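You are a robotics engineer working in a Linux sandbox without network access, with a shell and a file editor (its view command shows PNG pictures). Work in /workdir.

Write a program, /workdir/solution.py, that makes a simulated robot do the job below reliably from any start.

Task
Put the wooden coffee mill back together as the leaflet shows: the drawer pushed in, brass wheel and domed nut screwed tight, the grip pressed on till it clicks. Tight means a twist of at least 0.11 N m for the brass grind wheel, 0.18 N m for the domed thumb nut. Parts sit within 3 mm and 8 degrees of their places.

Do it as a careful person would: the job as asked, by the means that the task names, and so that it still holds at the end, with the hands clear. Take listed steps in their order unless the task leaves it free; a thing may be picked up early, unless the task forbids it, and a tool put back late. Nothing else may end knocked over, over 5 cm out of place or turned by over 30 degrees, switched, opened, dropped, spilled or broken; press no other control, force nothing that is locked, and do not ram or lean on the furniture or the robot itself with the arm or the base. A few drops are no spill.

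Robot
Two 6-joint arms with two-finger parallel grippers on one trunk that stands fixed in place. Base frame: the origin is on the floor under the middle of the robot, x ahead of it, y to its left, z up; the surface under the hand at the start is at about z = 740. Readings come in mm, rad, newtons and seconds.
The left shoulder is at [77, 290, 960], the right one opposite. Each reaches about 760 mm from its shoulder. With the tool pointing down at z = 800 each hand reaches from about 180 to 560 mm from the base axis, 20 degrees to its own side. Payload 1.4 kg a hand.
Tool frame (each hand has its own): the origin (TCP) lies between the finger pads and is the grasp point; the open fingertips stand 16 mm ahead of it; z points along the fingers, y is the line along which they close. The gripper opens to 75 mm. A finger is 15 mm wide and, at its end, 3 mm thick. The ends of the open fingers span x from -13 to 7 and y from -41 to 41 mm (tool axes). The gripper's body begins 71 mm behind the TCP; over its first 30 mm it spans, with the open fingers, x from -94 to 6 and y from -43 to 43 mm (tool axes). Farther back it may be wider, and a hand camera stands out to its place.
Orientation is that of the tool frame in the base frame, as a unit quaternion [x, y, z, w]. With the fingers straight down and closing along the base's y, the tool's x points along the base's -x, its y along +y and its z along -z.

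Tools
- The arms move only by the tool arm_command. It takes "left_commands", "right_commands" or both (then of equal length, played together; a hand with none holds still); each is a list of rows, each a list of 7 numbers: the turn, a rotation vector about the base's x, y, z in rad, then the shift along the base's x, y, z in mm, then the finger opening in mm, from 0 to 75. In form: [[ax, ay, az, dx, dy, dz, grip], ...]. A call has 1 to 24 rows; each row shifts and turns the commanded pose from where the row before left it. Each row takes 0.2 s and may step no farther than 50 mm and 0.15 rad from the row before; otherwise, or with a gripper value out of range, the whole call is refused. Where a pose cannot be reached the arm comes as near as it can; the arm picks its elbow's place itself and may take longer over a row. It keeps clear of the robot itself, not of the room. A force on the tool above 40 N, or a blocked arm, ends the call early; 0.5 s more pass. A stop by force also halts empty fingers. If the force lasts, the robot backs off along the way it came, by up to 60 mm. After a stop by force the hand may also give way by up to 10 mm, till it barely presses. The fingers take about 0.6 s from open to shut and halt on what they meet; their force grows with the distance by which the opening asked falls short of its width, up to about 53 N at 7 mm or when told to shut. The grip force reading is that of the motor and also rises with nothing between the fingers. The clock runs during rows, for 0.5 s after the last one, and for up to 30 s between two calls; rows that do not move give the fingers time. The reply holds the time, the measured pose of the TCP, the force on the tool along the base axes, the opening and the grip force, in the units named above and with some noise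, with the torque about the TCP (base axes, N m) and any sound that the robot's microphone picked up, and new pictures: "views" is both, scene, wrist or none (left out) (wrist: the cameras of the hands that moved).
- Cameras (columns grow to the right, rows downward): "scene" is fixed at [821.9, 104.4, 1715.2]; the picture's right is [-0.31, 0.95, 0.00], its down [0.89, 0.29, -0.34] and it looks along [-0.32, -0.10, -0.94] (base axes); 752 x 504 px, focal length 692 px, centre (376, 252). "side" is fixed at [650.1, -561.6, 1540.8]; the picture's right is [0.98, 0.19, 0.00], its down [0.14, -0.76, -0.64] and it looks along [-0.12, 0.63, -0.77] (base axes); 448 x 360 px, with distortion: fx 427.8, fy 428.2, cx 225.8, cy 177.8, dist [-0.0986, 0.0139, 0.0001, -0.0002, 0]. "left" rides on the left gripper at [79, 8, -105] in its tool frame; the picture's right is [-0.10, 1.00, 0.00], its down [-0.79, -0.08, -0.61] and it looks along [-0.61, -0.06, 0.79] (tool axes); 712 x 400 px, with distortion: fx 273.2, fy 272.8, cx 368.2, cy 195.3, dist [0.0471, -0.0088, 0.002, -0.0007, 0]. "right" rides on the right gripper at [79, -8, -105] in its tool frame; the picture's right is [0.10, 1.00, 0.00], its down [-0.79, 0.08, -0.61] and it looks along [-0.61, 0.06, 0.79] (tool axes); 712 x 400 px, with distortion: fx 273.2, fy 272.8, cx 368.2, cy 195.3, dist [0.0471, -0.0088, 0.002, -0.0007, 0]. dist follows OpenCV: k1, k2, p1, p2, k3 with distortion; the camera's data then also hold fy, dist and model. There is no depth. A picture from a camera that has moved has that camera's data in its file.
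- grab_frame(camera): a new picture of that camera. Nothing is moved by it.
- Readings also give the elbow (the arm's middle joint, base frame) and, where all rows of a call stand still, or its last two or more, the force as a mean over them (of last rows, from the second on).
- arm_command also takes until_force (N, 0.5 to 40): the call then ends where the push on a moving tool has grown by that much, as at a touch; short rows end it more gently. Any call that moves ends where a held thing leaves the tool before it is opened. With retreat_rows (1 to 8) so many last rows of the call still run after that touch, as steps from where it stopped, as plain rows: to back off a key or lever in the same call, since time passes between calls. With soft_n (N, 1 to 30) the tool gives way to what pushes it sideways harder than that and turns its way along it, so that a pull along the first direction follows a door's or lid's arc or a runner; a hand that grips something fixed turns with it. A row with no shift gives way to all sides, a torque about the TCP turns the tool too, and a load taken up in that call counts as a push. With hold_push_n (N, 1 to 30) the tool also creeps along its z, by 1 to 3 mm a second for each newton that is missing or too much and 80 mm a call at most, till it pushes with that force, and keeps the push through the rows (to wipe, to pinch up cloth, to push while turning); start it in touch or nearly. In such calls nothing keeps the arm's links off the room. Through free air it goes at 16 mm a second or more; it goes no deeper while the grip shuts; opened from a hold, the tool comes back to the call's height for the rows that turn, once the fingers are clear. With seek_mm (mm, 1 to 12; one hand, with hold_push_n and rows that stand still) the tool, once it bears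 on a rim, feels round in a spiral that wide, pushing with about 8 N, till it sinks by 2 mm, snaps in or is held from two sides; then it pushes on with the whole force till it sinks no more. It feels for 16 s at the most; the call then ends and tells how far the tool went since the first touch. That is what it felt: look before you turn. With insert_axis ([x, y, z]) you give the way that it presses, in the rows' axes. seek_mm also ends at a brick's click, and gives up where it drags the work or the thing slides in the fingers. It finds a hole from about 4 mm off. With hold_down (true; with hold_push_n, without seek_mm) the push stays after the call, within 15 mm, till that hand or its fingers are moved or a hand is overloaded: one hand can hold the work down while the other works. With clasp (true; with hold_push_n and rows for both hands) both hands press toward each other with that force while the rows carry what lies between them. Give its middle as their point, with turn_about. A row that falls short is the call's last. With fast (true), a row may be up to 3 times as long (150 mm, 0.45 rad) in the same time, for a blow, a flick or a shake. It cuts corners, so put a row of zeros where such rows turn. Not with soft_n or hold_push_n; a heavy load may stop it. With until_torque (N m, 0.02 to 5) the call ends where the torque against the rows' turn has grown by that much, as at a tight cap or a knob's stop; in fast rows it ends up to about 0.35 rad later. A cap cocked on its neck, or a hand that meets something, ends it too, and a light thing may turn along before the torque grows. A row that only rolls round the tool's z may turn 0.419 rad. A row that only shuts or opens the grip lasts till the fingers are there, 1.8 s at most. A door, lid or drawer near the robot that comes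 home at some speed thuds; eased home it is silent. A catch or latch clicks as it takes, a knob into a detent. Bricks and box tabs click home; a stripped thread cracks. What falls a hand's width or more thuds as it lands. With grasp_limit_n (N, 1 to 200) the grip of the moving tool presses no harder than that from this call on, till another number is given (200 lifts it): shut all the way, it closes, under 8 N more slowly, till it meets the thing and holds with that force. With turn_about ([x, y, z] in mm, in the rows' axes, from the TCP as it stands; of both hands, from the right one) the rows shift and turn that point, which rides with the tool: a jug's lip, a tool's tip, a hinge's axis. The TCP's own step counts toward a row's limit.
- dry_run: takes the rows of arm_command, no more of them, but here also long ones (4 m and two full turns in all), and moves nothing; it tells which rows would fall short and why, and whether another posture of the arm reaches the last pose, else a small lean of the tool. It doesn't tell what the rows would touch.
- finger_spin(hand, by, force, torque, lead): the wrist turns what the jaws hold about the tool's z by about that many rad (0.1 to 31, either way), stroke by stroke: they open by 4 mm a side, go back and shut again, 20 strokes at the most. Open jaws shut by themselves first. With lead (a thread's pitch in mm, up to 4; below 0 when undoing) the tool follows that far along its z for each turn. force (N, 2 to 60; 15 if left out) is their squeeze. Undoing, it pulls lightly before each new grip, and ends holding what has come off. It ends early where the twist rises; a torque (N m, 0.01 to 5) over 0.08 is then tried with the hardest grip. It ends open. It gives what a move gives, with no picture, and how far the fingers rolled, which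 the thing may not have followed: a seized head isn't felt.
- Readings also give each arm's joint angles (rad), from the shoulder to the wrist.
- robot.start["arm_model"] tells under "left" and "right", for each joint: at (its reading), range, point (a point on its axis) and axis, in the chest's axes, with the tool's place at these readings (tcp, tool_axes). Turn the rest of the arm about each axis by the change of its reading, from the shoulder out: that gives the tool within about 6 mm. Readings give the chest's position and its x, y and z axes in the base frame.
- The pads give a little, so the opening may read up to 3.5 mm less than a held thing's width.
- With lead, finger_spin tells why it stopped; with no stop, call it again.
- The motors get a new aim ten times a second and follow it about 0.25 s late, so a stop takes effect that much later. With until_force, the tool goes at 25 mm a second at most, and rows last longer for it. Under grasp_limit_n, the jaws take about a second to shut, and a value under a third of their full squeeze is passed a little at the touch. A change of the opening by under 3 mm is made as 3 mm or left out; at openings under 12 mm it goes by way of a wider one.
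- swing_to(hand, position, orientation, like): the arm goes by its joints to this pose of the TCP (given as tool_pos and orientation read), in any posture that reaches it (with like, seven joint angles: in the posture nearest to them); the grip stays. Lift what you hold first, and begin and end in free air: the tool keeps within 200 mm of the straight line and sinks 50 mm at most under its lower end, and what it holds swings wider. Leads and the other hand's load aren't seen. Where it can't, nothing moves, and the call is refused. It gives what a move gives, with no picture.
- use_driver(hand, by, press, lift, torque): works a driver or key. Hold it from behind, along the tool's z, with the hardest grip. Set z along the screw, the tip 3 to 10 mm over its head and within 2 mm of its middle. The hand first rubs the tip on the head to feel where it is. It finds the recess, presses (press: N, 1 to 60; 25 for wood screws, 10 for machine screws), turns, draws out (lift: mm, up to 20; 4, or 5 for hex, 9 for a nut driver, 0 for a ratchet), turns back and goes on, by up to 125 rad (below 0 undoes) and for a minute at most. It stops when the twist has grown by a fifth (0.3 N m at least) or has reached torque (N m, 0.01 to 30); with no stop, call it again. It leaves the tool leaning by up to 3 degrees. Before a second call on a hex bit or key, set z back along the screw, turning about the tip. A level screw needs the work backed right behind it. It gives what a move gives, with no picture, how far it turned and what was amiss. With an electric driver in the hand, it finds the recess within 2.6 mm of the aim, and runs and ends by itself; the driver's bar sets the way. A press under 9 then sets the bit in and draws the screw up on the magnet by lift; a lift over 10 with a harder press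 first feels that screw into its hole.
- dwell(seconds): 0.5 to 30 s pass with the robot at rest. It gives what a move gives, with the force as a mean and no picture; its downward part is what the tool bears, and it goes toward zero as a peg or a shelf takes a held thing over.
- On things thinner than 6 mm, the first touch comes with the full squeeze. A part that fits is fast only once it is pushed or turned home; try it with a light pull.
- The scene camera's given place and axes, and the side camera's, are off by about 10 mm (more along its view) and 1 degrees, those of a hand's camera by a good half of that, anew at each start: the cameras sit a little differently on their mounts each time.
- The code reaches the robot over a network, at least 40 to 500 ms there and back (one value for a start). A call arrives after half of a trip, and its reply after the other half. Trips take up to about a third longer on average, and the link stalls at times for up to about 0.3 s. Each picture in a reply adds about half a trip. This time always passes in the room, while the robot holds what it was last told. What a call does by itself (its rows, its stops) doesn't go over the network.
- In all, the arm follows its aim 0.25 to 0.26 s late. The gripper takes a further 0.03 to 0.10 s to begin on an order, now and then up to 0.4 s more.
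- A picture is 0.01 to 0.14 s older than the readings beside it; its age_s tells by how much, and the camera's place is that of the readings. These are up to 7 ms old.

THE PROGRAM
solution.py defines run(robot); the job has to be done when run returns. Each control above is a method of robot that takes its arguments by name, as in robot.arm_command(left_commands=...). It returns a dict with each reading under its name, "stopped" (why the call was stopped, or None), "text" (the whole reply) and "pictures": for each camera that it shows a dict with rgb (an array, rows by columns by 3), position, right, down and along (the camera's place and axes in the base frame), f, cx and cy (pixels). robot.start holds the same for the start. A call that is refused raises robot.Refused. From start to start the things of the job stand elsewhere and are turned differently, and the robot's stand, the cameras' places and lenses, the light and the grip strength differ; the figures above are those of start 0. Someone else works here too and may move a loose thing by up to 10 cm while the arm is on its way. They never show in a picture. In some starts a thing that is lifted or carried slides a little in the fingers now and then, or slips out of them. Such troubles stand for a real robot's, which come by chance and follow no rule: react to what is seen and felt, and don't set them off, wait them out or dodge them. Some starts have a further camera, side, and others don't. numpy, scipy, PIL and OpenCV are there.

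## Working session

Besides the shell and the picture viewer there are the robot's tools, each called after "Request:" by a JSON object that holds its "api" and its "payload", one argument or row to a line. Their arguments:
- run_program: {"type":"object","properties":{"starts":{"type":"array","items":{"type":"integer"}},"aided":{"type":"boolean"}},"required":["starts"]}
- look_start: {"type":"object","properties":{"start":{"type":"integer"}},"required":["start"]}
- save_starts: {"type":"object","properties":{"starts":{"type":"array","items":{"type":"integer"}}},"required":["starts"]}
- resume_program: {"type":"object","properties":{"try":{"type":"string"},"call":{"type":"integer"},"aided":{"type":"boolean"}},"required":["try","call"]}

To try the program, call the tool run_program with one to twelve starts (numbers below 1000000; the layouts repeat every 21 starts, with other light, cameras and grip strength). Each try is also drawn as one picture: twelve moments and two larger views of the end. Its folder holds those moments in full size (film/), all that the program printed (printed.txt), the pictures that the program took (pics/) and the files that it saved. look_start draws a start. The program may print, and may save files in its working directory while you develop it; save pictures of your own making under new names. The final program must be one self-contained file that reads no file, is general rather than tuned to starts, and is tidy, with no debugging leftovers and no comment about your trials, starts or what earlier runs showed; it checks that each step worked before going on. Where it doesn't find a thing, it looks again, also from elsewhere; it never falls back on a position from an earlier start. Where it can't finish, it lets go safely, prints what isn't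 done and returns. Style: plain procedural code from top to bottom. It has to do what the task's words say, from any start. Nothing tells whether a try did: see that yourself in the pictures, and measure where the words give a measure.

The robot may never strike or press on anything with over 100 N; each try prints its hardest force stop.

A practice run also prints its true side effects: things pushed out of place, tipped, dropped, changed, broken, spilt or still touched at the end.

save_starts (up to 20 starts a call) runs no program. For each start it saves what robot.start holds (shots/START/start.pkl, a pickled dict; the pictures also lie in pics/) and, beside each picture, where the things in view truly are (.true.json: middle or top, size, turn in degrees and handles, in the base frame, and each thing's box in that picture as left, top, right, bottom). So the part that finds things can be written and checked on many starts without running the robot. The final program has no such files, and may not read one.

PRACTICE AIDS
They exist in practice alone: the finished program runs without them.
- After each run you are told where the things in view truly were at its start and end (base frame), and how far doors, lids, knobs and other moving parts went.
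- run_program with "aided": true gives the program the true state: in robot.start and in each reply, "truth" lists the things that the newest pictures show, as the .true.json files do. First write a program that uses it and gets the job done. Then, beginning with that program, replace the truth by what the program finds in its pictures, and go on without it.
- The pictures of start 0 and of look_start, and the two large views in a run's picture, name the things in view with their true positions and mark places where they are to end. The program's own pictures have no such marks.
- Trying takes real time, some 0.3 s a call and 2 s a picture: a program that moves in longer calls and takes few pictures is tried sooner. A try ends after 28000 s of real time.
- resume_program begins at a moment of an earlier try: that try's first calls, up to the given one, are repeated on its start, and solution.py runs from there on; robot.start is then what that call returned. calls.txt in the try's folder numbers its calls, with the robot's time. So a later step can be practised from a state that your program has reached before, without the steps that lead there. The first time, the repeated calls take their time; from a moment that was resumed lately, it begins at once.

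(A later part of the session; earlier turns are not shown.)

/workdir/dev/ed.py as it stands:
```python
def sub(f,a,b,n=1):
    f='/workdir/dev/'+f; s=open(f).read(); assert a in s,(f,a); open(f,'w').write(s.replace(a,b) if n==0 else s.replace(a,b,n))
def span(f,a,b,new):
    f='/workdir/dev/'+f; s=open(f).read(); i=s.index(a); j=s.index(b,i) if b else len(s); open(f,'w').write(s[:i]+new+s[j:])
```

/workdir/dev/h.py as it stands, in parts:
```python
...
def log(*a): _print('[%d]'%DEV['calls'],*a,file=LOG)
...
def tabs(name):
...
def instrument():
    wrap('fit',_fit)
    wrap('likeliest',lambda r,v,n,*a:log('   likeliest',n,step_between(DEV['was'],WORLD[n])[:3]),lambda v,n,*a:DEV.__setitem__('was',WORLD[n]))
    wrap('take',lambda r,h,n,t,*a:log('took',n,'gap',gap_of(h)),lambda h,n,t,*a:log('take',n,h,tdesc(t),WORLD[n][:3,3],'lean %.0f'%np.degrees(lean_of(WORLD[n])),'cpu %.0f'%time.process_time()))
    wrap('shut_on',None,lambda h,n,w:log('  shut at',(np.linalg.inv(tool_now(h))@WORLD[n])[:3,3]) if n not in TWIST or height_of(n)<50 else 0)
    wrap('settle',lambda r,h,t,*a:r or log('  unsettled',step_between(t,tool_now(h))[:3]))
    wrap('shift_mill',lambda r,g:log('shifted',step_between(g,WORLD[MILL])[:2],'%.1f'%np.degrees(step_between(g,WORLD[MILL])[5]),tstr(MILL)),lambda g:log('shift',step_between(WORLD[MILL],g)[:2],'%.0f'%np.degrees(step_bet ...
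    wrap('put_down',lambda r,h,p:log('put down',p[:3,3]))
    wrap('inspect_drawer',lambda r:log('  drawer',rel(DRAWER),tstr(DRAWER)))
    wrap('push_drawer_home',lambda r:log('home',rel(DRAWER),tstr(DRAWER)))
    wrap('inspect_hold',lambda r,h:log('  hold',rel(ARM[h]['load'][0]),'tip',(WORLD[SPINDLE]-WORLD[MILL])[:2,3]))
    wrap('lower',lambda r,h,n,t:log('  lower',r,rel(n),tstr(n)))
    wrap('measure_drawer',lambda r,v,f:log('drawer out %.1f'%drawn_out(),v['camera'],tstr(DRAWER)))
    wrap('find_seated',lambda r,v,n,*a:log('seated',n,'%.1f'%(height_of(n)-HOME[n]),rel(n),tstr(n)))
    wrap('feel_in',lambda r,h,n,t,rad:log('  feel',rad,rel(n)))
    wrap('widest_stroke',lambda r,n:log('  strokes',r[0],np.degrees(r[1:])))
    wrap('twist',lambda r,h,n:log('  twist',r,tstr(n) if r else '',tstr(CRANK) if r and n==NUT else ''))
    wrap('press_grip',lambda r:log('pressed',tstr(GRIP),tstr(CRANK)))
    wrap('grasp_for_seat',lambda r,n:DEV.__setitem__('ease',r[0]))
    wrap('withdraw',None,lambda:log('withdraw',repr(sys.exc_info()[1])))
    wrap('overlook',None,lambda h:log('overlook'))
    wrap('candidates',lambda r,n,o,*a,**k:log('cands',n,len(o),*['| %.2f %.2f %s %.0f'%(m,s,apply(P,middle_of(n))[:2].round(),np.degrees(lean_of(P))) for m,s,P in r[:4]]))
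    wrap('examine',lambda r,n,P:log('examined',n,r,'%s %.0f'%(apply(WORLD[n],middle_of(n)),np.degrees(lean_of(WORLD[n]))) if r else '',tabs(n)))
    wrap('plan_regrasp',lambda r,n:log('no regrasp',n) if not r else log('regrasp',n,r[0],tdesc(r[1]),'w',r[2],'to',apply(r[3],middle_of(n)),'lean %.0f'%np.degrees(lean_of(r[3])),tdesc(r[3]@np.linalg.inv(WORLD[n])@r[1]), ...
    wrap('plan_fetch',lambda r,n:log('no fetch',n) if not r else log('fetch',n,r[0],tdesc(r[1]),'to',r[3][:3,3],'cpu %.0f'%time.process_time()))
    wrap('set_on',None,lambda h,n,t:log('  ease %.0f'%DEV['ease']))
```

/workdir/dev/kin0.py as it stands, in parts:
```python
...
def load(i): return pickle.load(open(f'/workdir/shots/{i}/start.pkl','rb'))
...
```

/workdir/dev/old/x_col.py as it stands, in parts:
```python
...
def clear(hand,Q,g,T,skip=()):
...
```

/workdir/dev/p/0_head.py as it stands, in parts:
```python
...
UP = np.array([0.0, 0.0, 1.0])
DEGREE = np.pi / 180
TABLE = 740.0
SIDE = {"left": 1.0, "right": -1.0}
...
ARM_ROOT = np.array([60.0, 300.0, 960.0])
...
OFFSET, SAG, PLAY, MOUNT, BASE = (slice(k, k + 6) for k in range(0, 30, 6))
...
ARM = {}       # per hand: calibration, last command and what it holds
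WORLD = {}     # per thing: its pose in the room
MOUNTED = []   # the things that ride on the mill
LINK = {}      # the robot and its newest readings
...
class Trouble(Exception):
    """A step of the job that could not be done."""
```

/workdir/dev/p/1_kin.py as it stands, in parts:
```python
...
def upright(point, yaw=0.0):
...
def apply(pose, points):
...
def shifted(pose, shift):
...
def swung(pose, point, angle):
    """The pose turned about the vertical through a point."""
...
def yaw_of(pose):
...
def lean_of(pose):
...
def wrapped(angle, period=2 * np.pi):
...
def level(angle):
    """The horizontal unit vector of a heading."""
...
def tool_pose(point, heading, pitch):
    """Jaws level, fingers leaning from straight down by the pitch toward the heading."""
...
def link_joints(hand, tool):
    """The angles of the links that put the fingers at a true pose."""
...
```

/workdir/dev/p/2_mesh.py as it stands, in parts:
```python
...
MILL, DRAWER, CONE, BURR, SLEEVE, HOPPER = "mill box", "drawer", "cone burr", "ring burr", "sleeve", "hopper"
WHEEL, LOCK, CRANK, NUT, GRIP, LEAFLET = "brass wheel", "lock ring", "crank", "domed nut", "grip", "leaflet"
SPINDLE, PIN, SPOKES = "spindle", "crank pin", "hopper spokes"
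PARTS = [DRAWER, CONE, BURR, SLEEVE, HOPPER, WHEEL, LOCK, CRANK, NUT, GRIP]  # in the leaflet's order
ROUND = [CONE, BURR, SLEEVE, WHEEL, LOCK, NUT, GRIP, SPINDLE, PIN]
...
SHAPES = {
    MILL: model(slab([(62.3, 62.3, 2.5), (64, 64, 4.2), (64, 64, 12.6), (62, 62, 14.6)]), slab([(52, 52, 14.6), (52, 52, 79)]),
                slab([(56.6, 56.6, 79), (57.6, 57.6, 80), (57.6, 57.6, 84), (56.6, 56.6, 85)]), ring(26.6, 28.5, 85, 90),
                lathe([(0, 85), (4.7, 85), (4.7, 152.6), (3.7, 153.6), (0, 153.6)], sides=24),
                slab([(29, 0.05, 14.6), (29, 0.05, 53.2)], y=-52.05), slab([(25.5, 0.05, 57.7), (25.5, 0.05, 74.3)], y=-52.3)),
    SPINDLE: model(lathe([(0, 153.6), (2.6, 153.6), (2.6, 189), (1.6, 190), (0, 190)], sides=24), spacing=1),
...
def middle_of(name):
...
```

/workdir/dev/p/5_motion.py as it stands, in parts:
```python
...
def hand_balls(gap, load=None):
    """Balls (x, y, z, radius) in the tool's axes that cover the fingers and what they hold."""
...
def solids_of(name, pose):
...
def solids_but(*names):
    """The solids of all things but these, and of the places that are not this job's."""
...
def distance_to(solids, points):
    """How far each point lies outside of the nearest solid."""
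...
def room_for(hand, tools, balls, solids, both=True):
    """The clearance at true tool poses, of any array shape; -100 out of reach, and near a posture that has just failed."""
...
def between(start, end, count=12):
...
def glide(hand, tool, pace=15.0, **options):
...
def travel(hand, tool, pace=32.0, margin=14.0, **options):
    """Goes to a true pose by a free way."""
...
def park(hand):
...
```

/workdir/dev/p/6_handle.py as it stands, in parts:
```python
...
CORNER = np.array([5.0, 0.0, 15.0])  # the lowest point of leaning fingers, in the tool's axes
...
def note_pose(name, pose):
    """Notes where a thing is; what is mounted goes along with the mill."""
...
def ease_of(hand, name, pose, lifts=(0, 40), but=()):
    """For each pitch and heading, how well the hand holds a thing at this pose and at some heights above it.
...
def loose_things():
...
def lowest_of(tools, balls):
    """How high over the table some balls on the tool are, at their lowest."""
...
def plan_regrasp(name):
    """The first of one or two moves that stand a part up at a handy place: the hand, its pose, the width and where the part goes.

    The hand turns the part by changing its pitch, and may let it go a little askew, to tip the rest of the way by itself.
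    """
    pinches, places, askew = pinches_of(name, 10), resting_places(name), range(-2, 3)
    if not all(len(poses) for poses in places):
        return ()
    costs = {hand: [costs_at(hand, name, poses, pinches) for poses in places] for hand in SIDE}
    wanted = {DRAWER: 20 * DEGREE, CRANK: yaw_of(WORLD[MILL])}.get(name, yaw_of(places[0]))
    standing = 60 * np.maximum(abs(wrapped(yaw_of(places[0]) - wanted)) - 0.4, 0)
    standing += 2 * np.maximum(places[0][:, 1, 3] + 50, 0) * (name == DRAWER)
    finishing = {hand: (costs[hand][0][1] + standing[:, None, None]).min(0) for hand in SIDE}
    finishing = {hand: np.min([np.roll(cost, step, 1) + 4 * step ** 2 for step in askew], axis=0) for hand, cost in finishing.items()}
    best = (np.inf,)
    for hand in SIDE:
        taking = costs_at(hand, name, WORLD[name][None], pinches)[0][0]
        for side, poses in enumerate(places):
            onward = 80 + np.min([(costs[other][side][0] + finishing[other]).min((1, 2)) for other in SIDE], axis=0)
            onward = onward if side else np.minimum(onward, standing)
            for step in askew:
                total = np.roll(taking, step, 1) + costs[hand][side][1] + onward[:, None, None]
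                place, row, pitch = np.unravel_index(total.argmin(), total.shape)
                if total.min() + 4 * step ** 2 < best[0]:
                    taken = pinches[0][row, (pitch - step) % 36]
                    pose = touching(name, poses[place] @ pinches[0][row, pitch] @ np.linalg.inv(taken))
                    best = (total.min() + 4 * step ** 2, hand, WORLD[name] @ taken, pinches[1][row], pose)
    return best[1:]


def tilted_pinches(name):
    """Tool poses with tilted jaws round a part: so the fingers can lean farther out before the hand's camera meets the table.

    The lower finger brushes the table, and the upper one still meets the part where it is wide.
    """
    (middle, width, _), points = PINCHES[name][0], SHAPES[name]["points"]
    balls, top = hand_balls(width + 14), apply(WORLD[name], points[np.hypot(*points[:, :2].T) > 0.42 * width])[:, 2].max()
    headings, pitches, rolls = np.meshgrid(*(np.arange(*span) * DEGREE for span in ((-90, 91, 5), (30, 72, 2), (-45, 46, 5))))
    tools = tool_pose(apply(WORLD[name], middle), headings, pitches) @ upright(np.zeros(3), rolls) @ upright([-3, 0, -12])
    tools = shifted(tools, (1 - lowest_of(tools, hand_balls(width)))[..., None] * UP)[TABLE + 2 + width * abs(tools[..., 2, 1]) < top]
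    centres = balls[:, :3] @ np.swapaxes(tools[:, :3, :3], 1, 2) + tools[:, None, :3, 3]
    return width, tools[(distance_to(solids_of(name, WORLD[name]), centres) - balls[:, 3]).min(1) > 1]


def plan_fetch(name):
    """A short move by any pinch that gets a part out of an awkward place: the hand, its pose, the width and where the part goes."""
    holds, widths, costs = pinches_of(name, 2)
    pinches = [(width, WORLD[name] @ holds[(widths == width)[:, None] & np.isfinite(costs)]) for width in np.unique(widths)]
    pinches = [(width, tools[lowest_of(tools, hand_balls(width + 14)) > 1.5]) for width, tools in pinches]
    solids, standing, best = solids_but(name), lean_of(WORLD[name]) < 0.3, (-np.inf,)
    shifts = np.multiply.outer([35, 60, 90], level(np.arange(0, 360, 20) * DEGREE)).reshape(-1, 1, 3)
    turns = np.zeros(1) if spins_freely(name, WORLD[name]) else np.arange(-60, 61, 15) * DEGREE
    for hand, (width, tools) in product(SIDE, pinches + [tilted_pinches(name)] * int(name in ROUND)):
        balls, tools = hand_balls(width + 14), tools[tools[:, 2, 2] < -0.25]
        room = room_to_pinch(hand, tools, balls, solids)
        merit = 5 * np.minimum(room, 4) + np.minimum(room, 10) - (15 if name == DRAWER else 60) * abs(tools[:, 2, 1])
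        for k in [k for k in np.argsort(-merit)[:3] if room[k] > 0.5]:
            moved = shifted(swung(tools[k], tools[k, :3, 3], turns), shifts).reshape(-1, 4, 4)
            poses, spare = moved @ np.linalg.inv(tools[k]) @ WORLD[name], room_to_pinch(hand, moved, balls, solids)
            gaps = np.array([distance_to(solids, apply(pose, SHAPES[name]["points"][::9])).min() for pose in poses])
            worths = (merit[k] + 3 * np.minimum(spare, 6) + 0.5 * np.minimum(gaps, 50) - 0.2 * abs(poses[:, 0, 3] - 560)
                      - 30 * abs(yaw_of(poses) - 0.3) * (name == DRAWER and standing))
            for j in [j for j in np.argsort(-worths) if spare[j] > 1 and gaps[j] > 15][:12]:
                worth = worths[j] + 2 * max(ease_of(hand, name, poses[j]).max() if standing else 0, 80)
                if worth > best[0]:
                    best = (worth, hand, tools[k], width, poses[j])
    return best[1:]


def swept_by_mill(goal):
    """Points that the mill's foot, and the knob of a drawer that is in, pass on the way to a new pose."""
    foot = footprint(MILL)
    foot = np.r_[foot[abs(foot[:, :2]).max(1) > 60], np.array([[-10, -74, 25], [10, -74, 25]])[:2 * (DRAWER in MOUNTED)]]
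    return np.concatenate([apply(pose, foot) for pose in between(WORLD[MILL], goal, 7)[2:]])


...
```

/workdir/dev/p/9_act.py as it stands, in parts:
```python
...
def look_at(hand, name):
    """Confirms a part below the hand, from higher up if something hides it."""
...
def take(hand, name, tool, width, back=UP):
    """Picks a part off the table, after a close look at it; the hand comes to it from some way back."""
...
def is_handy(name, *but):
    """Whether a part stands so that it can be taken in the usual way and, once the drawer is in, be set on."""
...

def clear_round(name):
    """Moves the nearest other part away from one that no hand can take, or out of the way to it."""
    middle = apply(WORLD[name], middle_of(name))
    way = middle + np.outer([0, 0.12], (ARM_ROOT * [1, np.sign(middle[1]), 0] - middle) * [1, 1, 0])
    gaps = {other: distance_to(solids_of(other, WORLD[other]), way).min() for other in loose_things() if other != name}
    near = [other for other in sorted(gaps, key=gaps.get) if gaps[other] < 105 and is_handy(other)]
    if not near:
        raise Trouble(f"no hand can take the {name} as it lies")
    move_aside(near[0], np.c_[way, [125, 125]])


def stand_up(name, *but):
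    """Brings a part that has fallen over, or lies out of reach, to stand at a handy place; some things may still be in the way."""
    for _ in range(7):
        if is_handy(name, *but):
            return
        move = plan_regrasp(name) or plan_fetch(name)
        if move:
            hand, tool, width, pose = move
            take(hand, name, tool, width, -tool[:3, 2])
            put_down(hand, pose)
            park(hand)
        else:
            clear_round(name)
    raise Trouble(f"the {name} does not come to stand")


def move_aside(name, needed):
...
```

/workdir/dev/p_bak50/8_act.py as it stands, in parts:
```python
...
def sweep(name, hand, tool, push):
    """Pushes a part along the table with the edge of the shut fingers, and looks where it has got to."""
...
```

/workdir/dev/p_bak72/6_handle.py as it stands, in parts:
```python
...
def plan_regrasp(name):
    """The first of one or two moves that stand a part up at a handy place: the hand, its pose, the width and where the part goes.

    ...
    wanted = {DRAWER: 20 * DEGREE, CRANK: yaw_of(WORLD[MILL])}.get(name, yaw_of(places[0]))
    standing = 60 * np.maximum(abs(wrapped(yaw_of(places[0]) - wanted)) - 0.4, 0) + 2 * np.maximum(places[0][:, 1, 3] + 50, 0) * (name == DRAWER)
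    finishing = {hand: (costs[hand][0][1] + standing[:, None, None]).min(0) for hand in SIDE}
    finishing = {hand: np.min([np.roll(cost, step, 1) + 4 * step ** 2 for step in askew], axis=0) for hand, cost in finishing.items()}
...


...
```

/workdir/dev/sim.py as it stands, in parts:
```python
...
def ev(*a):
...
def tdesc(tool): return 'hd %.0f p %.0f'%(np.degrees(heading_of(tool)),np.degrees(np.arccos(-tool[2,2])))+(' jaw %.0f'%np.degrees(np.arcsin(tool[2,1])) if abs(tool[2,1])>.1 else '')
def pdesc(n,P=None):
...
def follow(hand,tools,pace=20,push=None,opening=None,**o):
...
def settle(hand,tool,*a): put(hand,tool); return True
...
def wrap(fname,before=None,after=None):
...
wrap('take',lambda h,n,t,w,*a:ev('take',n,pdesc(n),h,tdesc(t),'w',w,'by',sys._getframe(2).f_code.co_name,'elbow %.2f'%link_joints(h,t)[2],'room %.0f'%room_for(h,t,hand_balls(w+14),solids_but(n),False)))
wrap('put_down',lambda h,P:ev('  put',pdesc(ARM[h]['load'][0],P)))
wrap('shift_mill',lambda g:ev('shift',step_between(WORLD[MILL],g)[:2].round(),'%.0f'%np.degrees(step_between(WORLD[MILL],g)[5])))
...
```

View /workdir/v/a.png

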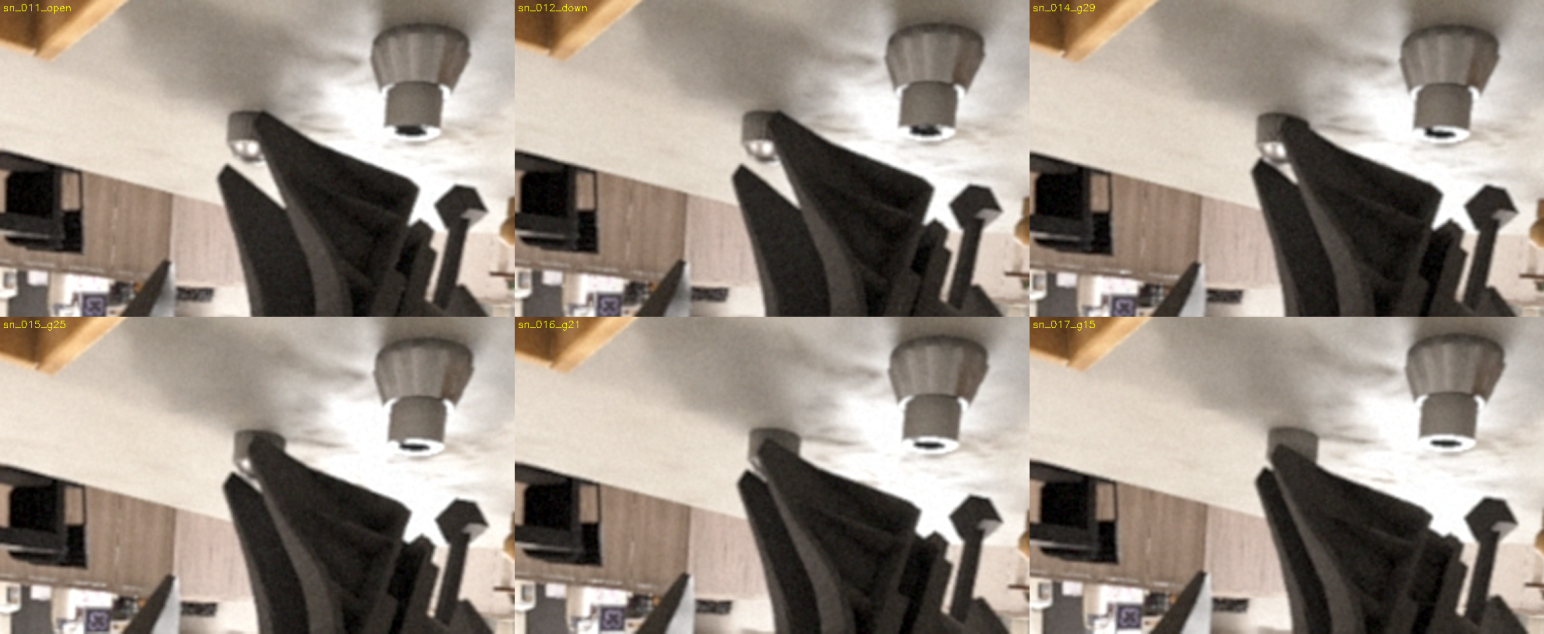

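```bash
cd /workdir/dev; cp p_bak72/6_handle.py p_bak72/9_act.py p/; cat > x.py <<'E'
from ed import *
sub('p/6_handle.py','''    standing = 60 * np.maximum(abs(wrapped(yaw_of(places[0]) - wanted)) - 0.4, 0) + 2 * np.maximum(places[0][:, 1, 3] + 50, 0) * (name == DRAWER)
''','''    standing = 60 * np.maximum(abs(wrapped(yaw_of(places[0]) - wanted)) - 0.4, 0)
    standing += 2 * np.maximum(places[0][:, 1, 3] + 50, 0) * (name == DRAWER)
''')
span('p/6_handle.py','def tilted_pinches(name):','def plan_fetch(name):','')
sub('p/6_handle.py','''    pinches = [(width, WORLD[name] @ holds[(widths == width)[:, None] & np.isfinite(costs)]) for width in np.unique(widths)]
''','')
sub('p/6_handle.py','''    for hand, (width, tools) in product(SIDE, pinches + [tilted_pinches(name)] * int(name in ROUND)):
        balls = hand_balls(width + 14)
''','''    for hand, width in product(SIDE, np.unique(widths)):
        balls, tools = hand_balls(width + 14), WORLD[name] @ holds[(widths == width)[:, None] & np.isfinite(costs)]
''')
sub('p/6_handle.py','def swept_by_mill(goal):','''def stretch_to(points):
    """How far out from the nearer shoulder some points lie."""
    return np.hypot(points[..., 0] - ARM_ROOT[0], abs(points[..., 1]) - ARM_ROOT[1])


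def plan_sweep(name):
    """A sideways push that brings a part within reach: the hand, the pose in which it begins, its way and that of the part.

    Shut fingers that are rolled on their side reach farther than any grasp, as the hand's camera then clears the table.
    """
    middle, balls, solids, best = apply(WORLD[name], middle_of(name)), hand_balls(0), solids_but(name), (-np.inf,)
    points = apply(WORLD[name], SHAPES[name]["points"][::5])
    spans = np.arange(-120, 121, 6), np.arange(40, 70, 2), np.array([-75, -60, -45, -30, 30, 45, 60, 75])
    headings, pitches, rolls = (values.ravel() * DEGREE for values in np.meshgrid(*spans))
    tools = tool_pose(middle + 8 * level(headings), headings, pitches) @ upright(np.zeros(3), rolls) @ upright(-CORNER)
    ways = level(headings + np.sign(rolls) * np.pi / 2)
    tools = shifted(tools, (((points - middle) @ ways.T).min(0) - 12)[:, None] * ways + (1.5 - lowest_of(tools, balls))[:, None] * UP)
    for hand, length in product(SIDE, (30, 45, 60)):
        room = np.min([room_for(hand, shifted(tools, along * ways + lift * UP), balls, solids, False)
                       for along in (0, length + 9) for lift in (0, 40)], axis=0)
        gain = stretch_to(middle) - stretch_to(middle + length * ways)
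        merit = 5 * np.minimum(room, 4) + np.minimum(room, 10) + np.minimum(gain, 40) - 0.3 * length
        for k in [k for k in np.argsort(-merit) if room[k] > 0.5][:60:5]:
            gap = distance_to(solids, points + np.array([0.6, 1])[:, None, None] * length * ways[k]).min()
            pose = shifted(WORLD[name], length * ways[k])
            ease = max(ease_of(side, name, pose).max() for side in SIDE) if lean_of(pose) < 0.3 else 0
            worth = merit[k] + 0.5 * min(gap, 40) + 2 * max(ease, 80)
            if gap > 10 and (ease > 0 or gain[k] > 10 and stretch_to(middle) > 670) and worth > best[0]:
                best = (worth, hand, tools[k], (length + 9) * ways[k], length * ways[k])
    return best[1:]


def swept_by_mill(goal):''')
span('p/9_act.py','def clear_round(name):','def stand_up(','''def sweep(name, hand, tool, way, shift):
    """Pushes a part sideways over the table with shut fingers."""
    before = WORLD[name]
    travel(hand, shifted(tool, 40 * UP), opening=0, rest=2, grasp_limit_n=10)
    look_at(hand, name)
    tool = shifted(tool, (WORLD[name] - before)[:3, 3] * [1, 1, 0])
    glide(hand, shifted(tool, 5 * UP), 10)
    glide(hand, tool, 3)
    glide(hand, shifted(tool, way), 4)
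    note_pose(name, shifted(WORLD[name], shift))
    glide(hand, shifted(tool, 0.85 * way + 40 * UP), 10, rest=2)
    look_at(hand, name)
    park(hand)


def clear_round(name):
    """Moves the nearest other part away from one that no hand can take."""
    middle = apply(WORLD[name], middle_of(name))
    gaps = {other: distance_to(solids_of(other, WORLD[other]), middle) for other in loose_things() if other != name}
    near = [other for other in sorted(gaps, key=gaps.get) if gaps[other] < 140 and is_handy(other)]
    if not near:
        raise Trouble(f"no hand can take the {name} as it lies")
    move_aside(near[0], np.r_[middle, 150][None])


''')
sub('p/9_act.py','''            park(hand)
        else:
            clear_round(name)''','''            park(hand)
        elif push := plan_sweep(name):
            sweep(name, *push)
        else:
            clear_round(name)''')
sub('h.py','''    wrap('set_on',''','''    wrap('plan_sweep',lambda r,n:log('no sweep',n) if not r else log('sweep',n,r[0],tdesc(r[1]),WORLD[n][:2,3],'by',r[3],'cpu %.0f'%time.process_time()))
    wrap('sweep',lambda r,n,*a:log('swept',n,WORLD[n][:2,3],tabs(n)))
    wrap('set_on',''')
sub('sim.py','''wrap('put_down',''','''wrap('sweep',lambda n,h,t,w,s:ev('sweep',n,pdesc(n),h,tdesc(t),'by',s[:2].round()))
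wrap('put_down',''')
E
python3 x.py; cat > t86.py <<'E'
from sim import *
w=sys.stdout.write
def ld(f):
    c=pickle.load(open(f,'rb')); ARM.clear(); ARM.update(c['ARM']); WORLD.clear(); WORLD.update(c['WORLD']); MOUNTED[:]=c['MOUNTED']; LINK.update(reading=c['reading'],heard='')
    for h in SIDE: ARM[h].update(avoid=np.inf)
ld('/workdir/runs/072_start102/ck_crank.pkl')
for p in ((714,7),(727,10),(735,23),(745,0),(755,0),(760,60),(770,100),(775,-150),(790,-250)):
    WORLD[NUT]=upright([*p,TABLE]); t=time.process_time(); r=plan_sweep(NUT)
    w('%s r%.0f %s %.1fs\n'%(p,stretch_to(WORLD[NUT][:3,3]),r and (r[0],tdesc(r[1]),'fing %.0f'%np.degrees(np.arctan2(r[1][1,2],r[1][0,2])),r[3][:2].round(),'r %.0f'%stretch_to(WORLD[NUT][:3,3]+r[3]),link_joints(r[0],r[1]).round(1),'camside %.2f'%(r[1][:3,0]@r[3]/np.linalg.norm(r[3]))),time.process_time()-t))
E
python3 t86.py
```

```text
(714, 7) r717 () 1.1s
(727, 10) r727 () 1.0s
(735, 23) r730 () 0.8s
(745, 0) r748 () 0.7s
(755, 0) r757 () 0.8s
(760, 60) r740 () 0.8s
(770, 100) r738 () 0.8s
(775, -150) r731 () 1.3s
(790, -250) r732 () 1.3s
```

```bash
cd /workdir/dev; cat > t87.py <<'E'
from t86 import *
for n in list(WORLD):
    WORLD[n]=shifted(WORLD[n],[0,0,-500])
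balls=hand_balls(0); solids=solids_but()
for roll in (-90,-75,-60,-45,-30,-15,0,15,30,45,60,75,90):
    out=[]
    for sw in (-40,-20,0,20,40):
        rs,ps=(v.ravel() for v in np.meshgrid(np.arange(660,800,2),np.arange(40,80,1)))
        tools=tool_pose(np.r_[60,300,750]+rs[:,None]*level(-24*DEGREE),(sw-24)*DEGREE,ps*DEGREE)@upright(np.zeros(3),roll*DEGREE)@upright(-CORNER)
        tools=shifted(tools,(1.5-lowest_of(tools,balls))[:,None]*UP); room=room_for('left',tools,balls,solids,False); ok=room>1
        k=np.where(ok,rs,0).argmax(); out.append('%d p%d'%(rs[k],ps[k]) if ok.any() else '-')
    w('roll %d %s\n'%(roll,out))
E
sed -i 's/^for p in/if __name__=="__main__":\n  for p in/' t86.py; python3 t87.py
```

```text
roll -90 ['-', '708 p65', '742 p64', '750 p64', '730 p65']
roll -75 ['-', '708 p66', '742 p67', '750 p67', '728 p66']
roll -60 ['-', '706 p65', '736 p64', '742 p64', '722 p65']
roll -45 ['-', '698 p60', '724 p60', '728 p60', '704 p60']
roll -30 ['-', '690 p56', '710 p56', '710 p56', '686 p56']
roll -15 ['-', '690 p55', '706 p55', '700 p55', '672 p55']
roll 0 ['664 p55', '694 p55', '704 p55', '694 p55', '662 p55']
roll 15 ['676 p56', '704 p56', '708 p56', '692 p56', '-']
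roll 30 ['694 p59', '718 p59', '718 p59', '696 p59', '-']
roll 45 ['714 p64', '736 p64', '732 p64', '706 p64', '-']
roll 60 ['728 p69', '750 p70', '744 p70', '712 p70', '-']
roll 75 ['730 p67', '750 p67', '742 p67', '708 p67', '-']
roll 90 ['-', '750 p64', '742 p64', '706 p64', '-']
```

```bash
cd /workdir/dev; cat > t88.py <<'E'
from t86 import *
name=NUT
middle, balls, solids, best = apply(WORLD[name], middle_of(name)), hand_balls(0), solids_but(name), (-np.inf,)
points = apply(WORLD[name], SHAPES[name]["points"][::5])
spans = np.arange(-120, 121, 6), np.arange(40, 70, 2), np.array([-75, -60, -45, -30, 30, 45, 60, 75])
headings, pitches, rolls = (values.ravel() * DEGREE for values in np.meshgrid(*spans))
tools = tool_pose(middle + 8 * level(headings), headings, pitches) @ upright(np.zeros(3), rolls) @ upright(-CORNER)
ways = level(headings + np.sign(rolls) * np.pi / 2)
tools = shifted(tools, (((points - middle) @ ways.T).min(0) - 12)[:, None] * ways + (1.5 - lowest_of(tools, balls))[:, None] * UP)
for hand in SIDE:
  for along in (0,39,69):
    for lift in (0,40):
        room=room_for(hand, shifted(tools, along * ways + lift * UP), balls, solids, False); ok=room>.5
        w('%s %d %d n %d %s\n'%(hand,along,lift,ok.sum(),[tuple(np.degrees([headings[k],pitches[k],rolls[k]]).round().astype(int).tolist()) for k in np.where(ok)[0][::max(ok.sum()//6,1)]]))
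E
python3 t88.py
```

```text
left 0 0 n 24 [(-6, 50, -75), (-60, 58, 45), (-60, 60, 45), (-60, 62, 45), (-66, 64, 45), (-60, 66, 60)]
left 0 40 n 232 [(-60, 50, 75), (-66, 58, 60), (-24, 60, -45), (-12, 62, -75), (-12, 64, -60), (-6, 66, -75), (-12, 68, -45)]
left 39 0 n 5 [(-24, 58, -60), (-24, 60, -60), (-48, 62, 45), (-48, 64, 45), (-42, 64, 45)]
left 39 40 n 148 [(-18, 54, -75), (-30, 60, -45), (-24, 62, -75), (-30, 64, -60), (-42, 66, 75), (-48, 68, 30), (-24, 68, -45)]
left 69 0 n 1 [(-30, 64, 45)]
left 69 40 n 129 [(-36, 56, -75), (-24, 60, 30), (-24, 62, 30), (-30, 64, -60), (-36, 66, -75), (-48, 68, 45), (-30, 68, 75)]
right 0 0 n 0 []
right 0 40 n 1 [(36, 68, 75)]
right 39 0 n 0 []
right 39 40 n 0 []
right 69 0 n 0 []
right 69 40 n 0 []
```

```bash
cd /workdir/dev; cat > t88.py <<'E'
from t86 import *
name=NUT
for ck in ('drawer','crank'):
  ld(f'/workdir/runs/072_start102/ck_{ck}.pkl')
  for but in ((),(GRIP,),(GRIP,CONE,SLEEVE,CRANK),(MILL,SPINDLE,*PARTS)):
    middle, balls, solids = apply(WORLD[name], middle_of(name)), hand_balls(0), solids_but(name,*but)
    for hand in SIDE:
        root=apply(ARM[hand]['base'],ARM_ROOT*[1,SIDE[hand],1]); out=np.arctan2(*(middle-root)[1::-1]); r=np.hypot(*(middle-root)[:2])
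        sw,pitches,rolls=(v.ravel()*DEGREE for v in np.meshgrid(np.arange(-12,13,6),np.arange(50,72,1.5),np.arange(30,91,7.5)))
        tools=tool_pose(middle+8*level(out+sw),out+sw,pitches)@upright(np.zeros(3),-SIDE[hand]*rolls)@upright(-CORNER)
        tools=shifted(tools,(1.5-lowest_of(tools,balls))[:,None]*UP); res=[]
        room=np.full(len(tools),99.)
        for along in (-25,0,15,30,45):
            room=np.minimum(room,room_for(hand,swung(tools,root,-SIDE[hand]*along/r),balls,solids,False)); res.append('%d:%.0f/%d'%(along,room.max(),(room>1).sum()))
        w('%s but %d %s r%.0f %s\n'%(ck,len(but),hand,r,res))
E
python3 t88.py
```

```text
drawer but 0 left r719 ['-25:-4/0', '0:-4/0', '15:-5/0', '30:-6/0', '45:-9/0']
drawer but 0 right r722 ['-25:-2/0', '0:-7/0', '15:-11/0', '30:-15/0', '45:-19/0']
drawer but 1 left r719 ['-25:10/167', '0:10/112', '15:9/77', '30:5/45', '45:1/5']
drawer but 1 right r722 ['-25:-2/0', '0:-7/0', '15:-11/0', '30:-15/0', '45:-19/0']
drawer but 4 left r719 ['-25:10/167', '0:10/112', '15:9/77', '30:5/45', '45:1/5']
drawer but 4 right r722 ['-25:-2/0', '0:-7/0', '15:-11/0', '30:-15/0', '45:-19/0']
drawer but 12 left r719 ['-25:10/167', '0:10/112', '15:9/77', '30:5/45', '45:3/8']
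drawer but 12 right r722 ['-25:-2/0', '0:-7/0', '15:-11/0', '30:-15/0', '45:-19/0']
crank but 0 left r719 ['-25:-4/0', '0:-4/0', '15:-5/0', '30:-6/0', '45:-9/0']
crank but 0 right r722 ['-25:-2/0', '0:-7/0', '15:-11/0', '30:-15/0', '45:-19/0']
crank but 1 left r719 ['-25:10/167', '0:10/112', '15:9/77', '30:5/45', '45:1/5']
crank but 1 right r722 ['-25:-2/0', '0:-7/0', '15:-11/0', '30:-15/0', '45:-19/0']
crank but 4 left r719 ['-25:10/167', '0:10/112', '15:9/77', '30:5/45', '45:1/5']
crank but 4 right r722 ['-25:-2/0', '0:-7/0', '15:-11/0', '30:-15/0', '45:-19/0']
crank but 12 left r719 ['-25:10/167', '0:10/112', '15:9/77', '30:5/45', '45:3/8']
crank but 12 right r722 ['-25:-2/0', '0:-7/0', '15:-11/0', '30:-15/0', '45:-19/0']
```

```bash
cd /workdir/dev; cat > t87.py <<'E'
from t86 import *
for n in list(WORLD):
    WORLD[n]=shifted(WORLD[n],[0,0,-500])
balls=hand_balls(0); solids=solids_but()
for hand in SIDE:
  s=SIDE[hand]; w('%s %s base %s\n'%(hand,np.degrees(ARM[hand]['errors'][:6]),ARM[hand]['base'][:3,3])); w('%s\n'%ARM[hand]['errors'][BASE]); w('%s\n'%np.round(ARM[hand]['fingers'],3).tolist())
  for roll in (-90,-75,-60,-45,0,45,60,75,90):
    out=[]
    for sw in (-20,-10,0,10,20):
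        rs,ps=(v.ravel() for v in np.meshgrid(np.arange(660,800,2),np.arange(40,80,1)))
        tools=tool_pose(np.r_[60,300*s,750]+rs[:,None]*level(-24*s*DEGREE),s*(sw-24)*DEGREE,ps*DEGREE)@upright(np.zeros(3),s*roll*DEGREE)@upright(-CORNER)
        tools=shifted(tools,(1.5-lowest_of(tools,balls))[:,None]*UP); room=room_for(hand,tools,balls,solids,False); ok=room>1
        k=np.where(ok,rs,0).argmax(); out.append('%d p%d'%(rs[k],ps[k]) if ok.any() else '-')
    w('roll %d %s\n'%(roll,out))
E
python3 t87.py; grep -n "fingers\"\]\|fingers=" p/*.py | head; sed -n '/^def measure_fingers/,/^def /p' p/8_survey.py | head -50
```

```text
left [-0.   0.5 -0.2 -2.3 -0.8 -3.5] base [15.4  8.7 -1.4]
[-2.4  3.5 -1.2  0.  -0.  -0. ]
[[1.0, -0.002, -0.001, 0.29], [0.002, 1.0, 0.0, 0.094], [0.001, -0.0, 1.0, 0.497], [0.0, 0.0, 0.0, 1.0]]
roll -90 ['708 p65', '728 p64', '742 p64', '750 p64', '750 p64']
roll -75 ['708 p66', '728 p66', '742 p67', '750 p67', '750 p67']
roll -60 ['706 p65', '724 p65', '736 p64', '744 p65', '742 p64']
roll -45 ['698 p60', '714 p60', '724 p60', '728 p60', '728 p60']
roll 0 ['694 p55', '702 p55', '704 p55', '702 p55', '694 p55']
roll 45 ['736 p64', '738 p64', '732 p64', '722 p64', '706 p64']
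roll 60 ['750 p70', '750 p70', '744 p70', '730 p69', '712 p70']
roll 75 ['750 p67', '750 p67', '742 p67', '728 p67', '708 p67']
roll 90 ['750 p64', '750 p64', '742 p64', '728 p65', '706 p64']
right [-0.2  0.  -0.2 -1.1  0.   3.9] base [8.5 0.6 1.6]
[ 2.4 -3.5  1.2 -0.  -0.  -0. ]
[[1.0, -0.004, 0.0, 0.079], [0.004, 1.0, 0.002, 0.312], [-0.0, -0.002, 1.0, 0.354], [0.0, 0.0, 0.0, 1.0]]
roll -90 ['712 p65', '732 p64', '746 p64', '754 p65', '754 p64']
roll -75 ['712 p66', '732 p66', '746 p67', '752 p66', '754 p67']
roll -60 ['710 p65', '728 p65', '740 p64', '746 p64', '746 p65']
roll -45 ['702 p60', '718 p60', '728 p60', '732 p60', '730 p60']
roll 0 ['698 p55', '706 p55', '708 p55', '706 p55', '698 p55']
roll 45 ['740 p64', '740 p64', '736 p64', '724 p64', '708 p64']
roll 60 ['754 p70', '754 p70', '746 p69', '734 p70', '714 p69']
roll 75 ['754 p67', '752 p66', '746 p67', '730 p66', '710 p66']
roll 90 ['754 p64', '754 p65', '746 p65', '730 p64', '710 p64']
p/1_kin.py:131:    return arm["base"] @ chain(hand, joints + joint_error(arm["errors"], gravity_load(hand, joints), lag))[0] @ arm["fingers"]
p/1_kin.py:136:    return unchain(hand, np.linalg.inv(ARM[hand]["base"]) @ tool @ np.linalg.inv(ARM[hand]["fingers"]))
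p/3_vision.py:129:        view["fingers"][hand] = [apply(place, FINGERS[side]["triangles"]) for side, place in finger_poses(tool, gap).items()]
p/3_vision.py:135:    return np.linalg.inv(ARM[hand]["fingers"]) @ mount_of(hand, ARM[hand]["errors"])
p/3_vision.py:146:    screens = [triangles for pair in view["fingers"].values() for triangles in pair]
p/4_calib.py:7:    for triangles in view["fingers"][view["camera"]]:
p/5_motion.py:23:    balls, tool = np.r_[balls, body, camera], tool @ ARM[hand]["fingers"]
p/5_motion.py:216:        if follow(hand, ARM[hand]["base"] @ chain(hand, np.linspace(a, b, 40))[0] @ ARM[hand]["fingers"], pace, **options):
p/8_survey.py:68:    ARM[hand]["fingers"] = fingers
```

```bash
cd /workdir/dev; python3 - <<'E'
from ed import *
sub('p/6_handle.py','np.arange(-120, 121, 6), np.arange(40, 70, 2), np.array([-75, -60, -45, -30, 30, 45, 60, 75])','np.arange(-90, 91, 3), np.arange(52, 71, 2), np.array([-75, -60, -45, -30, 30, 45, 60, 75])')
sub('p/6_handle.py','gain[k] > 10 and','gain[k] > 4 and')
E
cat > t86.py <<'E'
from sim import *
w=sys.stdout.write
def ld(f):
    c=pickle.load(open(f,'rb')); ARM.clear(); ARM.update(c['ARM']); WORLD.clear(); WORLD.update(c['WORLD']); MOUNTED[:]=c['MOUNTED']; LINK.update(reading=c['reading'],heard='')
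    for h in SIDE: ARM[h].update(avoid=np.inf)
ld('/workdir/runs/072_start102/ck_crank.pkl')
if __name__=="__main__":
  del WORLD[GRIP]
  for p in ((714,7),(720,10),(727,10),(735,23),(745,0),(760,60),(770,100),(775,-150),(780,-200)):
    WORLD[NUT]=upright([*p,TABLE]); w('%s r%.0f\n'%(p,stretch_to(WORLD[NUT][:3,3])))
    for k in range(5):
        if is_handy(NUT): w('   handy\n'); break
        t=time.process_time(); r=plan_sweep(NUT)
        w('    %s %.1fs\n'%(r and (r[0],tdesc(r[1]),'fing %.0f'%np.degrees(np.arctan2(r[1][1,2],r[1][0,2])),r[3][:2].round(),'r %.0f'%stretch_to(WORLD[NUT][:3,3]+r[3]),link_joints(r[0],r[1]).round(1)),time.process_time()-t))
        if not r: break
        WORLD[NUT]=shifted(WORLD[NUT],r[3])
E
python3 t86.py
```

```text
(714, 7) r717
    ('left', 'hd 29 p 64 jaw -60', 'fing -30', array([-15., -26.]), 'r 698', array([-0.3,  1.6,  0.6, -0.2, -0.2, -1.2])) 1.7s
    () 1.8s
(720, 10) r721
    ('left', 'hd 32 p 64 jaw -60', 'fing -27', array([-14., -27.]), 'r 706', array([-0.3,  1.6,  0.6, -0.2, -0.2, -1.2])) 1.4s
    () 1.5s
(727, 10) r727
    ('left', 'hd 35 p 64 jaw -60', 'fing -24', array([-12., -27.]), 'r 713', array([-0.3,  1.6,  0.6, -0.2, -0.1, -1.3])) 1.1s
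    () 1.4s
(735, 23) r730
    ('left', 'hd 36 p 66 jaw -62', 'fing -21', array([-16., -42.]), 'r 716', array([-0.3,  1.6,  0.7, -0.2, -0.1, -1.3])) 1.0s
    () 1.2s
(745, 0) r748
    () 0.8s
(760, 60) r740
    () 0.7s
(770, 100) r738
    () 0.8s
(775, -150) r731
    () 1.5s
(780, -200) r727
    () 1.6s
```

```bash
cd /workdir/dev; python3 - <<'E'
from ed import *
span('p/6_handle.py','def stretch_to(points):','def swept_by_mill(goal):','''def plan_sweep(name):
    """A sideways push that brings a part nearer: the hand, the pose in which it begins, its way and that of the part.

    Shut fingers that are rolled on their side reach farther than any grasp, as the hand's camera then clears the table.
    """
    middle, balls, solids, best = apply(WORLD[name], middle_of(name)), hand_balls(0), solids_but(name), (-np.inf,)
    points, roots = apply(WORLD[name], SHAPES[name]["points"][::5]), {hand: ARM_ROOT * [1, SIDE[hand], 1] for hand in SIDE}
    far = min(np.linalg.norm(middle - root) for root in roots.values()) > 700
    spans = np.arange(-90, 91, 2), np.arange(52, 71, 2), (30, 45, 60, 75)
    headings, pitches, rolls = (values.ravel() * DEGREE for values in np.meshgrid(*spans))
    for hand, side, length in product(SIDE, (1, -1), (30, 45, 60)):
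        ways = level(headings + side * np.pi / 2)
        corners = middle + 8 * level(headings) + (((points - middle) @ ways.T).min(0) - 12)[:, None] * ways
        tools = tool_pose(corners, headings, pitches) @ upright(np.zeros(3), side * rolls) @ upright(-CORNER)
        tools = shifted(tools, (1.5 - lowest_of(tools, balls))[:, None] * UP)
        room = np.min([room_for(hand, shifted(tools, along * ways + lift * UP), balls, solids, False)
                       for along in (0, length + 9) for lift in (0, 40)], axis=0)
        gain = np.linalg.norm(middle - roots[hand]) - np.linalg.norm(middle + length * ways - roots[hand], axis=1)
        merit = 3 * np.minimum(room, 4) + np.minimum(room, 10) + 2 * np.minimum(gain, 30) - 0.1 * length
        for k in [k for k in np.argsort(-merit) if room[k] > 0.5][:20:5]:
            gap = distance_to(solids, points + np.array([0.6, 1])[:, None, None] * length * ways[k]).min()
            pose = shifted(WORLD[name], length * ways[k])
            ease = max(ease_of(taker, name, pose).max() for taker in SIDE) if lean_of(pose) < 0.3 else 0
            worth = merit[k] + 0.5 * min(gap, 40) + 2 * max(ease, 80)
            if gap > 10 and (ease > 0 or far and gain[k] > 3) and worth > best[0]:
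                best = (worth, hand, tools[k], (length + 9) * ways[k], length * ways[k])
    return best[1:]


''')
E
sed -i 's/^def ld(f):/def stretch_to(p): return np.hypot(p[0]-60,abs(p[1])-300)\ndef ld(f):/' t86.py; python3 t86.py
```

```text
(714, 7) r717
    ('left', 'hd 29 p 64 jaw -60', 'fing -30', array([-22., -39.]), 'r 686', array([-0.3,  1.6,  0.6, -0.2, -0.2, -1.2])) 3.8s
    ('right', 'hd -15 p 64 jaw 60', 'fing 44', array([-21.,  22.]), 'r 676', array([ 0.2,  1.6,  0.6, -0.1,  0.5,  1. ])) 4.6s
   handy
(720, 10) r721
    () 3.6s
(727, 10) r727
    () 2.9s
(735, 23) r730
    () 2.8s
(745, 0) r748
    () 2.3s
(760, 60) r740
    () 2.3s
(770, 100) r738
    () 2.5s
(775, -150) r731
    () 3.1s
(780, -200) r727
    () 2.9s
```

```bash
cd /workdir/dev; python3 - <<'E'
from ed import *
span('p/6_handle.py','def plan_sweep(name):','def swept_by_mill(goal):','''def plan_drag(name):
    """A pull that brings a part nearer: the hand, its pose with a fingertip hooked over the part's top, and the way to go.

    Shut fingers that are rolled on their side reach farther than any grasp, as the hand's camera then clears the table.
    """
    middle, points = apply(WORLD[name], middle_of(name)), apply(WORLD[name], SHAPES[name]["points"][::5])
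    balls, solids, best = hand_balls(0), solids_but(name), (-np.inf,)
    far = np.linalg.norm(abs(middle) - ARM_ROOT) > 700
    spans = np.arange(-90, 91, 3), np.arange(52, 73, 2), (-90, -75, -60, 60, 75, 90)
    headings, pitches, rolls = (values.ravel() * DEGREE for values in np.meshgrid(*spans))
    ahead = level(headings)
    tips = middle + (((points - middle) @ ahead.T).max(0) + 3)[:, None] * ahead
    tools = tool_pose(tips, headings, pitches) @ upright(np.zeros(3), rolls) @ upright([0, 0, -15])
    tools = shifted(tools, (points[:, 2].max() - TABLE - 5 - lowest_of(tools, balls))[:, None] * UP)
    for hand, length in product(SIDE, (25, 40, 55)):
        room = np.min([room_for(hand, shifted(tools, lift * UP - along * ahead), balls, solids, False)
                       for along in (0, length) for lift in (0, 30)], axis=0)
        merit = 3 * np.minimum(room, 6) + np.minimum(room, 12) + 30 * abs(rolls) - 40 * pitches + 0.2 * length
        for k in [k for k in np.argsort(-merit) if room[k] > 2][:40:5]:
            gap = distance_to(solids, points - np.array([0.5, 1])[:, None, None] * length * ahead[k]).min()
            pose = shifted(WORLD[name], -length * ahead[k])
            ease = max(ease_of(taker, name, pose).max() for taker in SIDE) if lean_of(pose) < 0.3 else 0
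            worth = merit[k] + 0.5 * min(gap, 40) + 2 * max(ease, 80)
            if gap > 10 and (far or ease > 0) and worth > best[0]:
                best = (worth, hand, tools[k], -length * ahead[k])
    return best[1:]


''')
span('p/9_act.py','def sweep(name','def clear_round(name):','''def drag(name, hand, tool, way):
    """Draws a part over the table with a fingertip that rests lightly on it."""
    hold, weight = np.linalg.inv(tool) @ WORLD[name], np.r_[-1.2 * UP, 0, 0, 0]
    travel(hand, shifted(tool, 30 * UP), opening=0, rest=2, grasp_limit_n=10)
    look_at(hand, name)
    tool = swung(WORLD[name], WORLD[name][:3, 3], 0) @ np.linalg.inv(hold)
    glide(hand, shifted(tool, 9 * UP), 8)
    settle(hand, shifted(tool, 8 * UP), 1.5, 2.0, 2)
    glide(hand, tool, 3, push=weight)
    follow(hand, between(tool, shifted(tool, way)), 4, push=weight)
    note_pose(name, shifted(WORLD[name], way))
    glide(hand, shifted(tool, way + 30 * UP), 8, rest=2)
    look_at(hand, name)
    park(hand)


''')
sub('p/9_act.py','swung(WORLD[name], WORLD[name][:3, 3], 0) @','WORLD[name] @')
sub('p/9_act.py','''        elif push := plan_sweep(name):
            sweep(name, *push)''','''        elif pull := plan_drag(name):
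            drag(name, *pull)''')
sub('h.py',"wrap('plan_sweep',lambda r,n:log('no sweep',n) if not r else log('sweep',n,r[0],tdesc(r[1]),WORLD[n][:2,3],'by',r[3]","wrap('plan_drag',lambda r,n:log('no drag',n) if not r else log('drag',n,r[0],tdesc(r[1]),WORLD[n][:2,3],'by',r[2]")
sub('h.py',"wrap('sweep',lambda r,n,*a:log('swept'","wrap('drag',lambda r,n,*a:log('dragged'")
sub('sim.py',"wrap('sweep',lambda n,h,t,w,s:ev('sweep'","wrap('drag',lambda n,h,t,s:ev('drag'")
E
sed -i 's/plan_sweep/plan_drag/; s/r\[3\]/r[2]/g' t86.py; python3 t86.py; sed -n '/^def confirm/,/^def look_at/p' p/9_act.py >/dev/null; sed -n '/^def best_place/,/^def /p' p/3_vision.py; sed -n '/^def fit(/,/^def /p' p/3_vision.py
```

```text
(714, 7) r717
    ('left', 'hd -147 p 66 jaw 66', 'fing -57', array([-30.,  46.]), 'r 671', array([-0.3,  1.5,  0.8, -0.2, -0.6,  1.9])) 2.4s
   handy
(720, 10) r721
    ('left', 'hd 69 p 58 jaw -58', 'fing -21', array([-51.,  20.]), 'r 666', array([-0.4,  1.5,  0.6, -0. , -0. , -1.6])) 2.2s
   handy
(727, 10) r727
    ('left', 'hd -147 p 66 jaw 66', 'fing -57', array([-30.,  46.]), 'r 682', array([-0.3,  1.6,  0.7, -0.1, -0.6,  1.9])) 2.1s
   handy
(735, 23) r730
    ('left', 'hd 69 p 66 jaw -66', 'fing -21', array([-51.,  20.]), 'r 675', array([-0.3,  1.6,  0.7, -0.2, -0. , -1.6])) 1.9s
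   handy
(745, 0) r748
    () 1.1s
(760, 60) r740
    ('left', 'hd -126 p 68 jaw 68', 'fing -36', array([-44.,  32.]), 'r 688', array([-0.3,  1.6,  0.6, -0.3, -0.3,  1.7])) 1.6s
   handy
(770, 100) r738
    ('left', 'hd -126 p 68 jaw 68', 'fing -36', array([-44.,  32.]), 'r 686', array([-0.3,  1.6,  0.7, -0.3, -0.3,  1.7])) 1.6s
   handy
(775, -150) r731
    ('right', 'hd 120 p 60 jaw -60', 'fing 30', array([-48., -27.]), 'r 679', array([ 0.2,  1.5,  0.7, -0.1,  0.3, -1.7])) 1.6s
   handy
(780, -200) r727
    ('right', 'hd 114 p 58 jaw -58', 'fing 24', array([-50., -22.]), 'r 674', array([ 0.2,  1.5,  0.7, -0. ,  0.2, -1.7])) 1.7s
   handy
def best_place(views, name, poses, shifts):
    """Of some poses of a thing, each with some shifts, the one whose outline the pictures bear out best."""
    scores = []
    for pose in poses:
        parts = [edge_score(view, name, pose, shifts, WORLD) for view in views]
        scores.append(sum(score for score, _ in parts) / (sum(count for _, count in parts) + 10))
    which, shift = np.unravel_index(np.argmax(scores), np.shape(scores))
    return shifted(poses[which], shifts[shift]), scores[which][shift]


def best_turn(views, name, pose, most=20):
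def fit(views, poses, spreads, reaches):
    """Moves things, and the cameras within their slack, till the things' outlines lie on the pictures' edges.

    What is mounted goes along with the mill. Returns the new poses, for each thing the share of its outline that lies
    on an edge and that outline's length, and the cameras' poses.
    """
    names, views = list(poses), [dict(view) for view in views]
    members = [(i, name, np.eye(4)) for i, name in enumerate(names)]
    members += [(names.index(MILL), name, np.linalg.inv(WORLD[MILL]) @ WORLD[name])
                for name in MOUNTED if MILL in poses and name not in poses]
    first = np.array([*poses.values(), *(view["pose"] for view in views)])
    trust = 1 / np.concatenate([spreads[name] * [1, 1, 1, 1, 1, 0.01 if spins_freely(name, poses[name]) else 1] for name in names]
                               + [view["slack"] for view in views]) ** 2
    now, edges = first, {}
    for turn, reach in enumerate(reaches):
        system, pull = np.diag(trust), -trust * step_between(first, now).ravel()
        placed = {**WORLD, **{name: now[i] @ relative for i, name, relative in members}}
        on_edge, total = np.zeros(len(names)), np.zeros(len(names))
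        for k, view in enumerate(views, len(names)):
            view["pose"] = now[k]
            for i, name, _ in members:
                if turn % 2 == 0:
                    edges[k, name] = seen_edges(view, name, placed[name], placed)
                if len(edges[k, name]) < 4:
                    continue
                points, offset, rate, weight = edge_rows(view, SHAPES[name], placed[name], edges[k, name], reach)
                rows = np.c_[rate, np.cross(points - now[i, :3, 3], rate), -rate, -np.cross(points - now[k, :3, 3], rate)]
                where = np.r_[6 * i:6 * i + 6, 6 * k:6 * k + 6]
                system[np.ix_(where, where)] += rows.T @ (rows * weight[:, None]) / EDGE_NOISE ** 2
                pull[where] += rows.T @ (weight * offset) / EDGE_NOISE ** 2
                on_edge[i] += (weight > 0.12).sum()
                total[i] += len(weight)
        now = nudged(now, np.linalg.solve(system, pull).reshape(-1, 6))
    return dict(zip(names, now)), {name: (on_edge[i] / max(total[i], 1), total[i]) for i, name in enumerate(names)}, now[len(names):]


def slope_map(view, mask):
```

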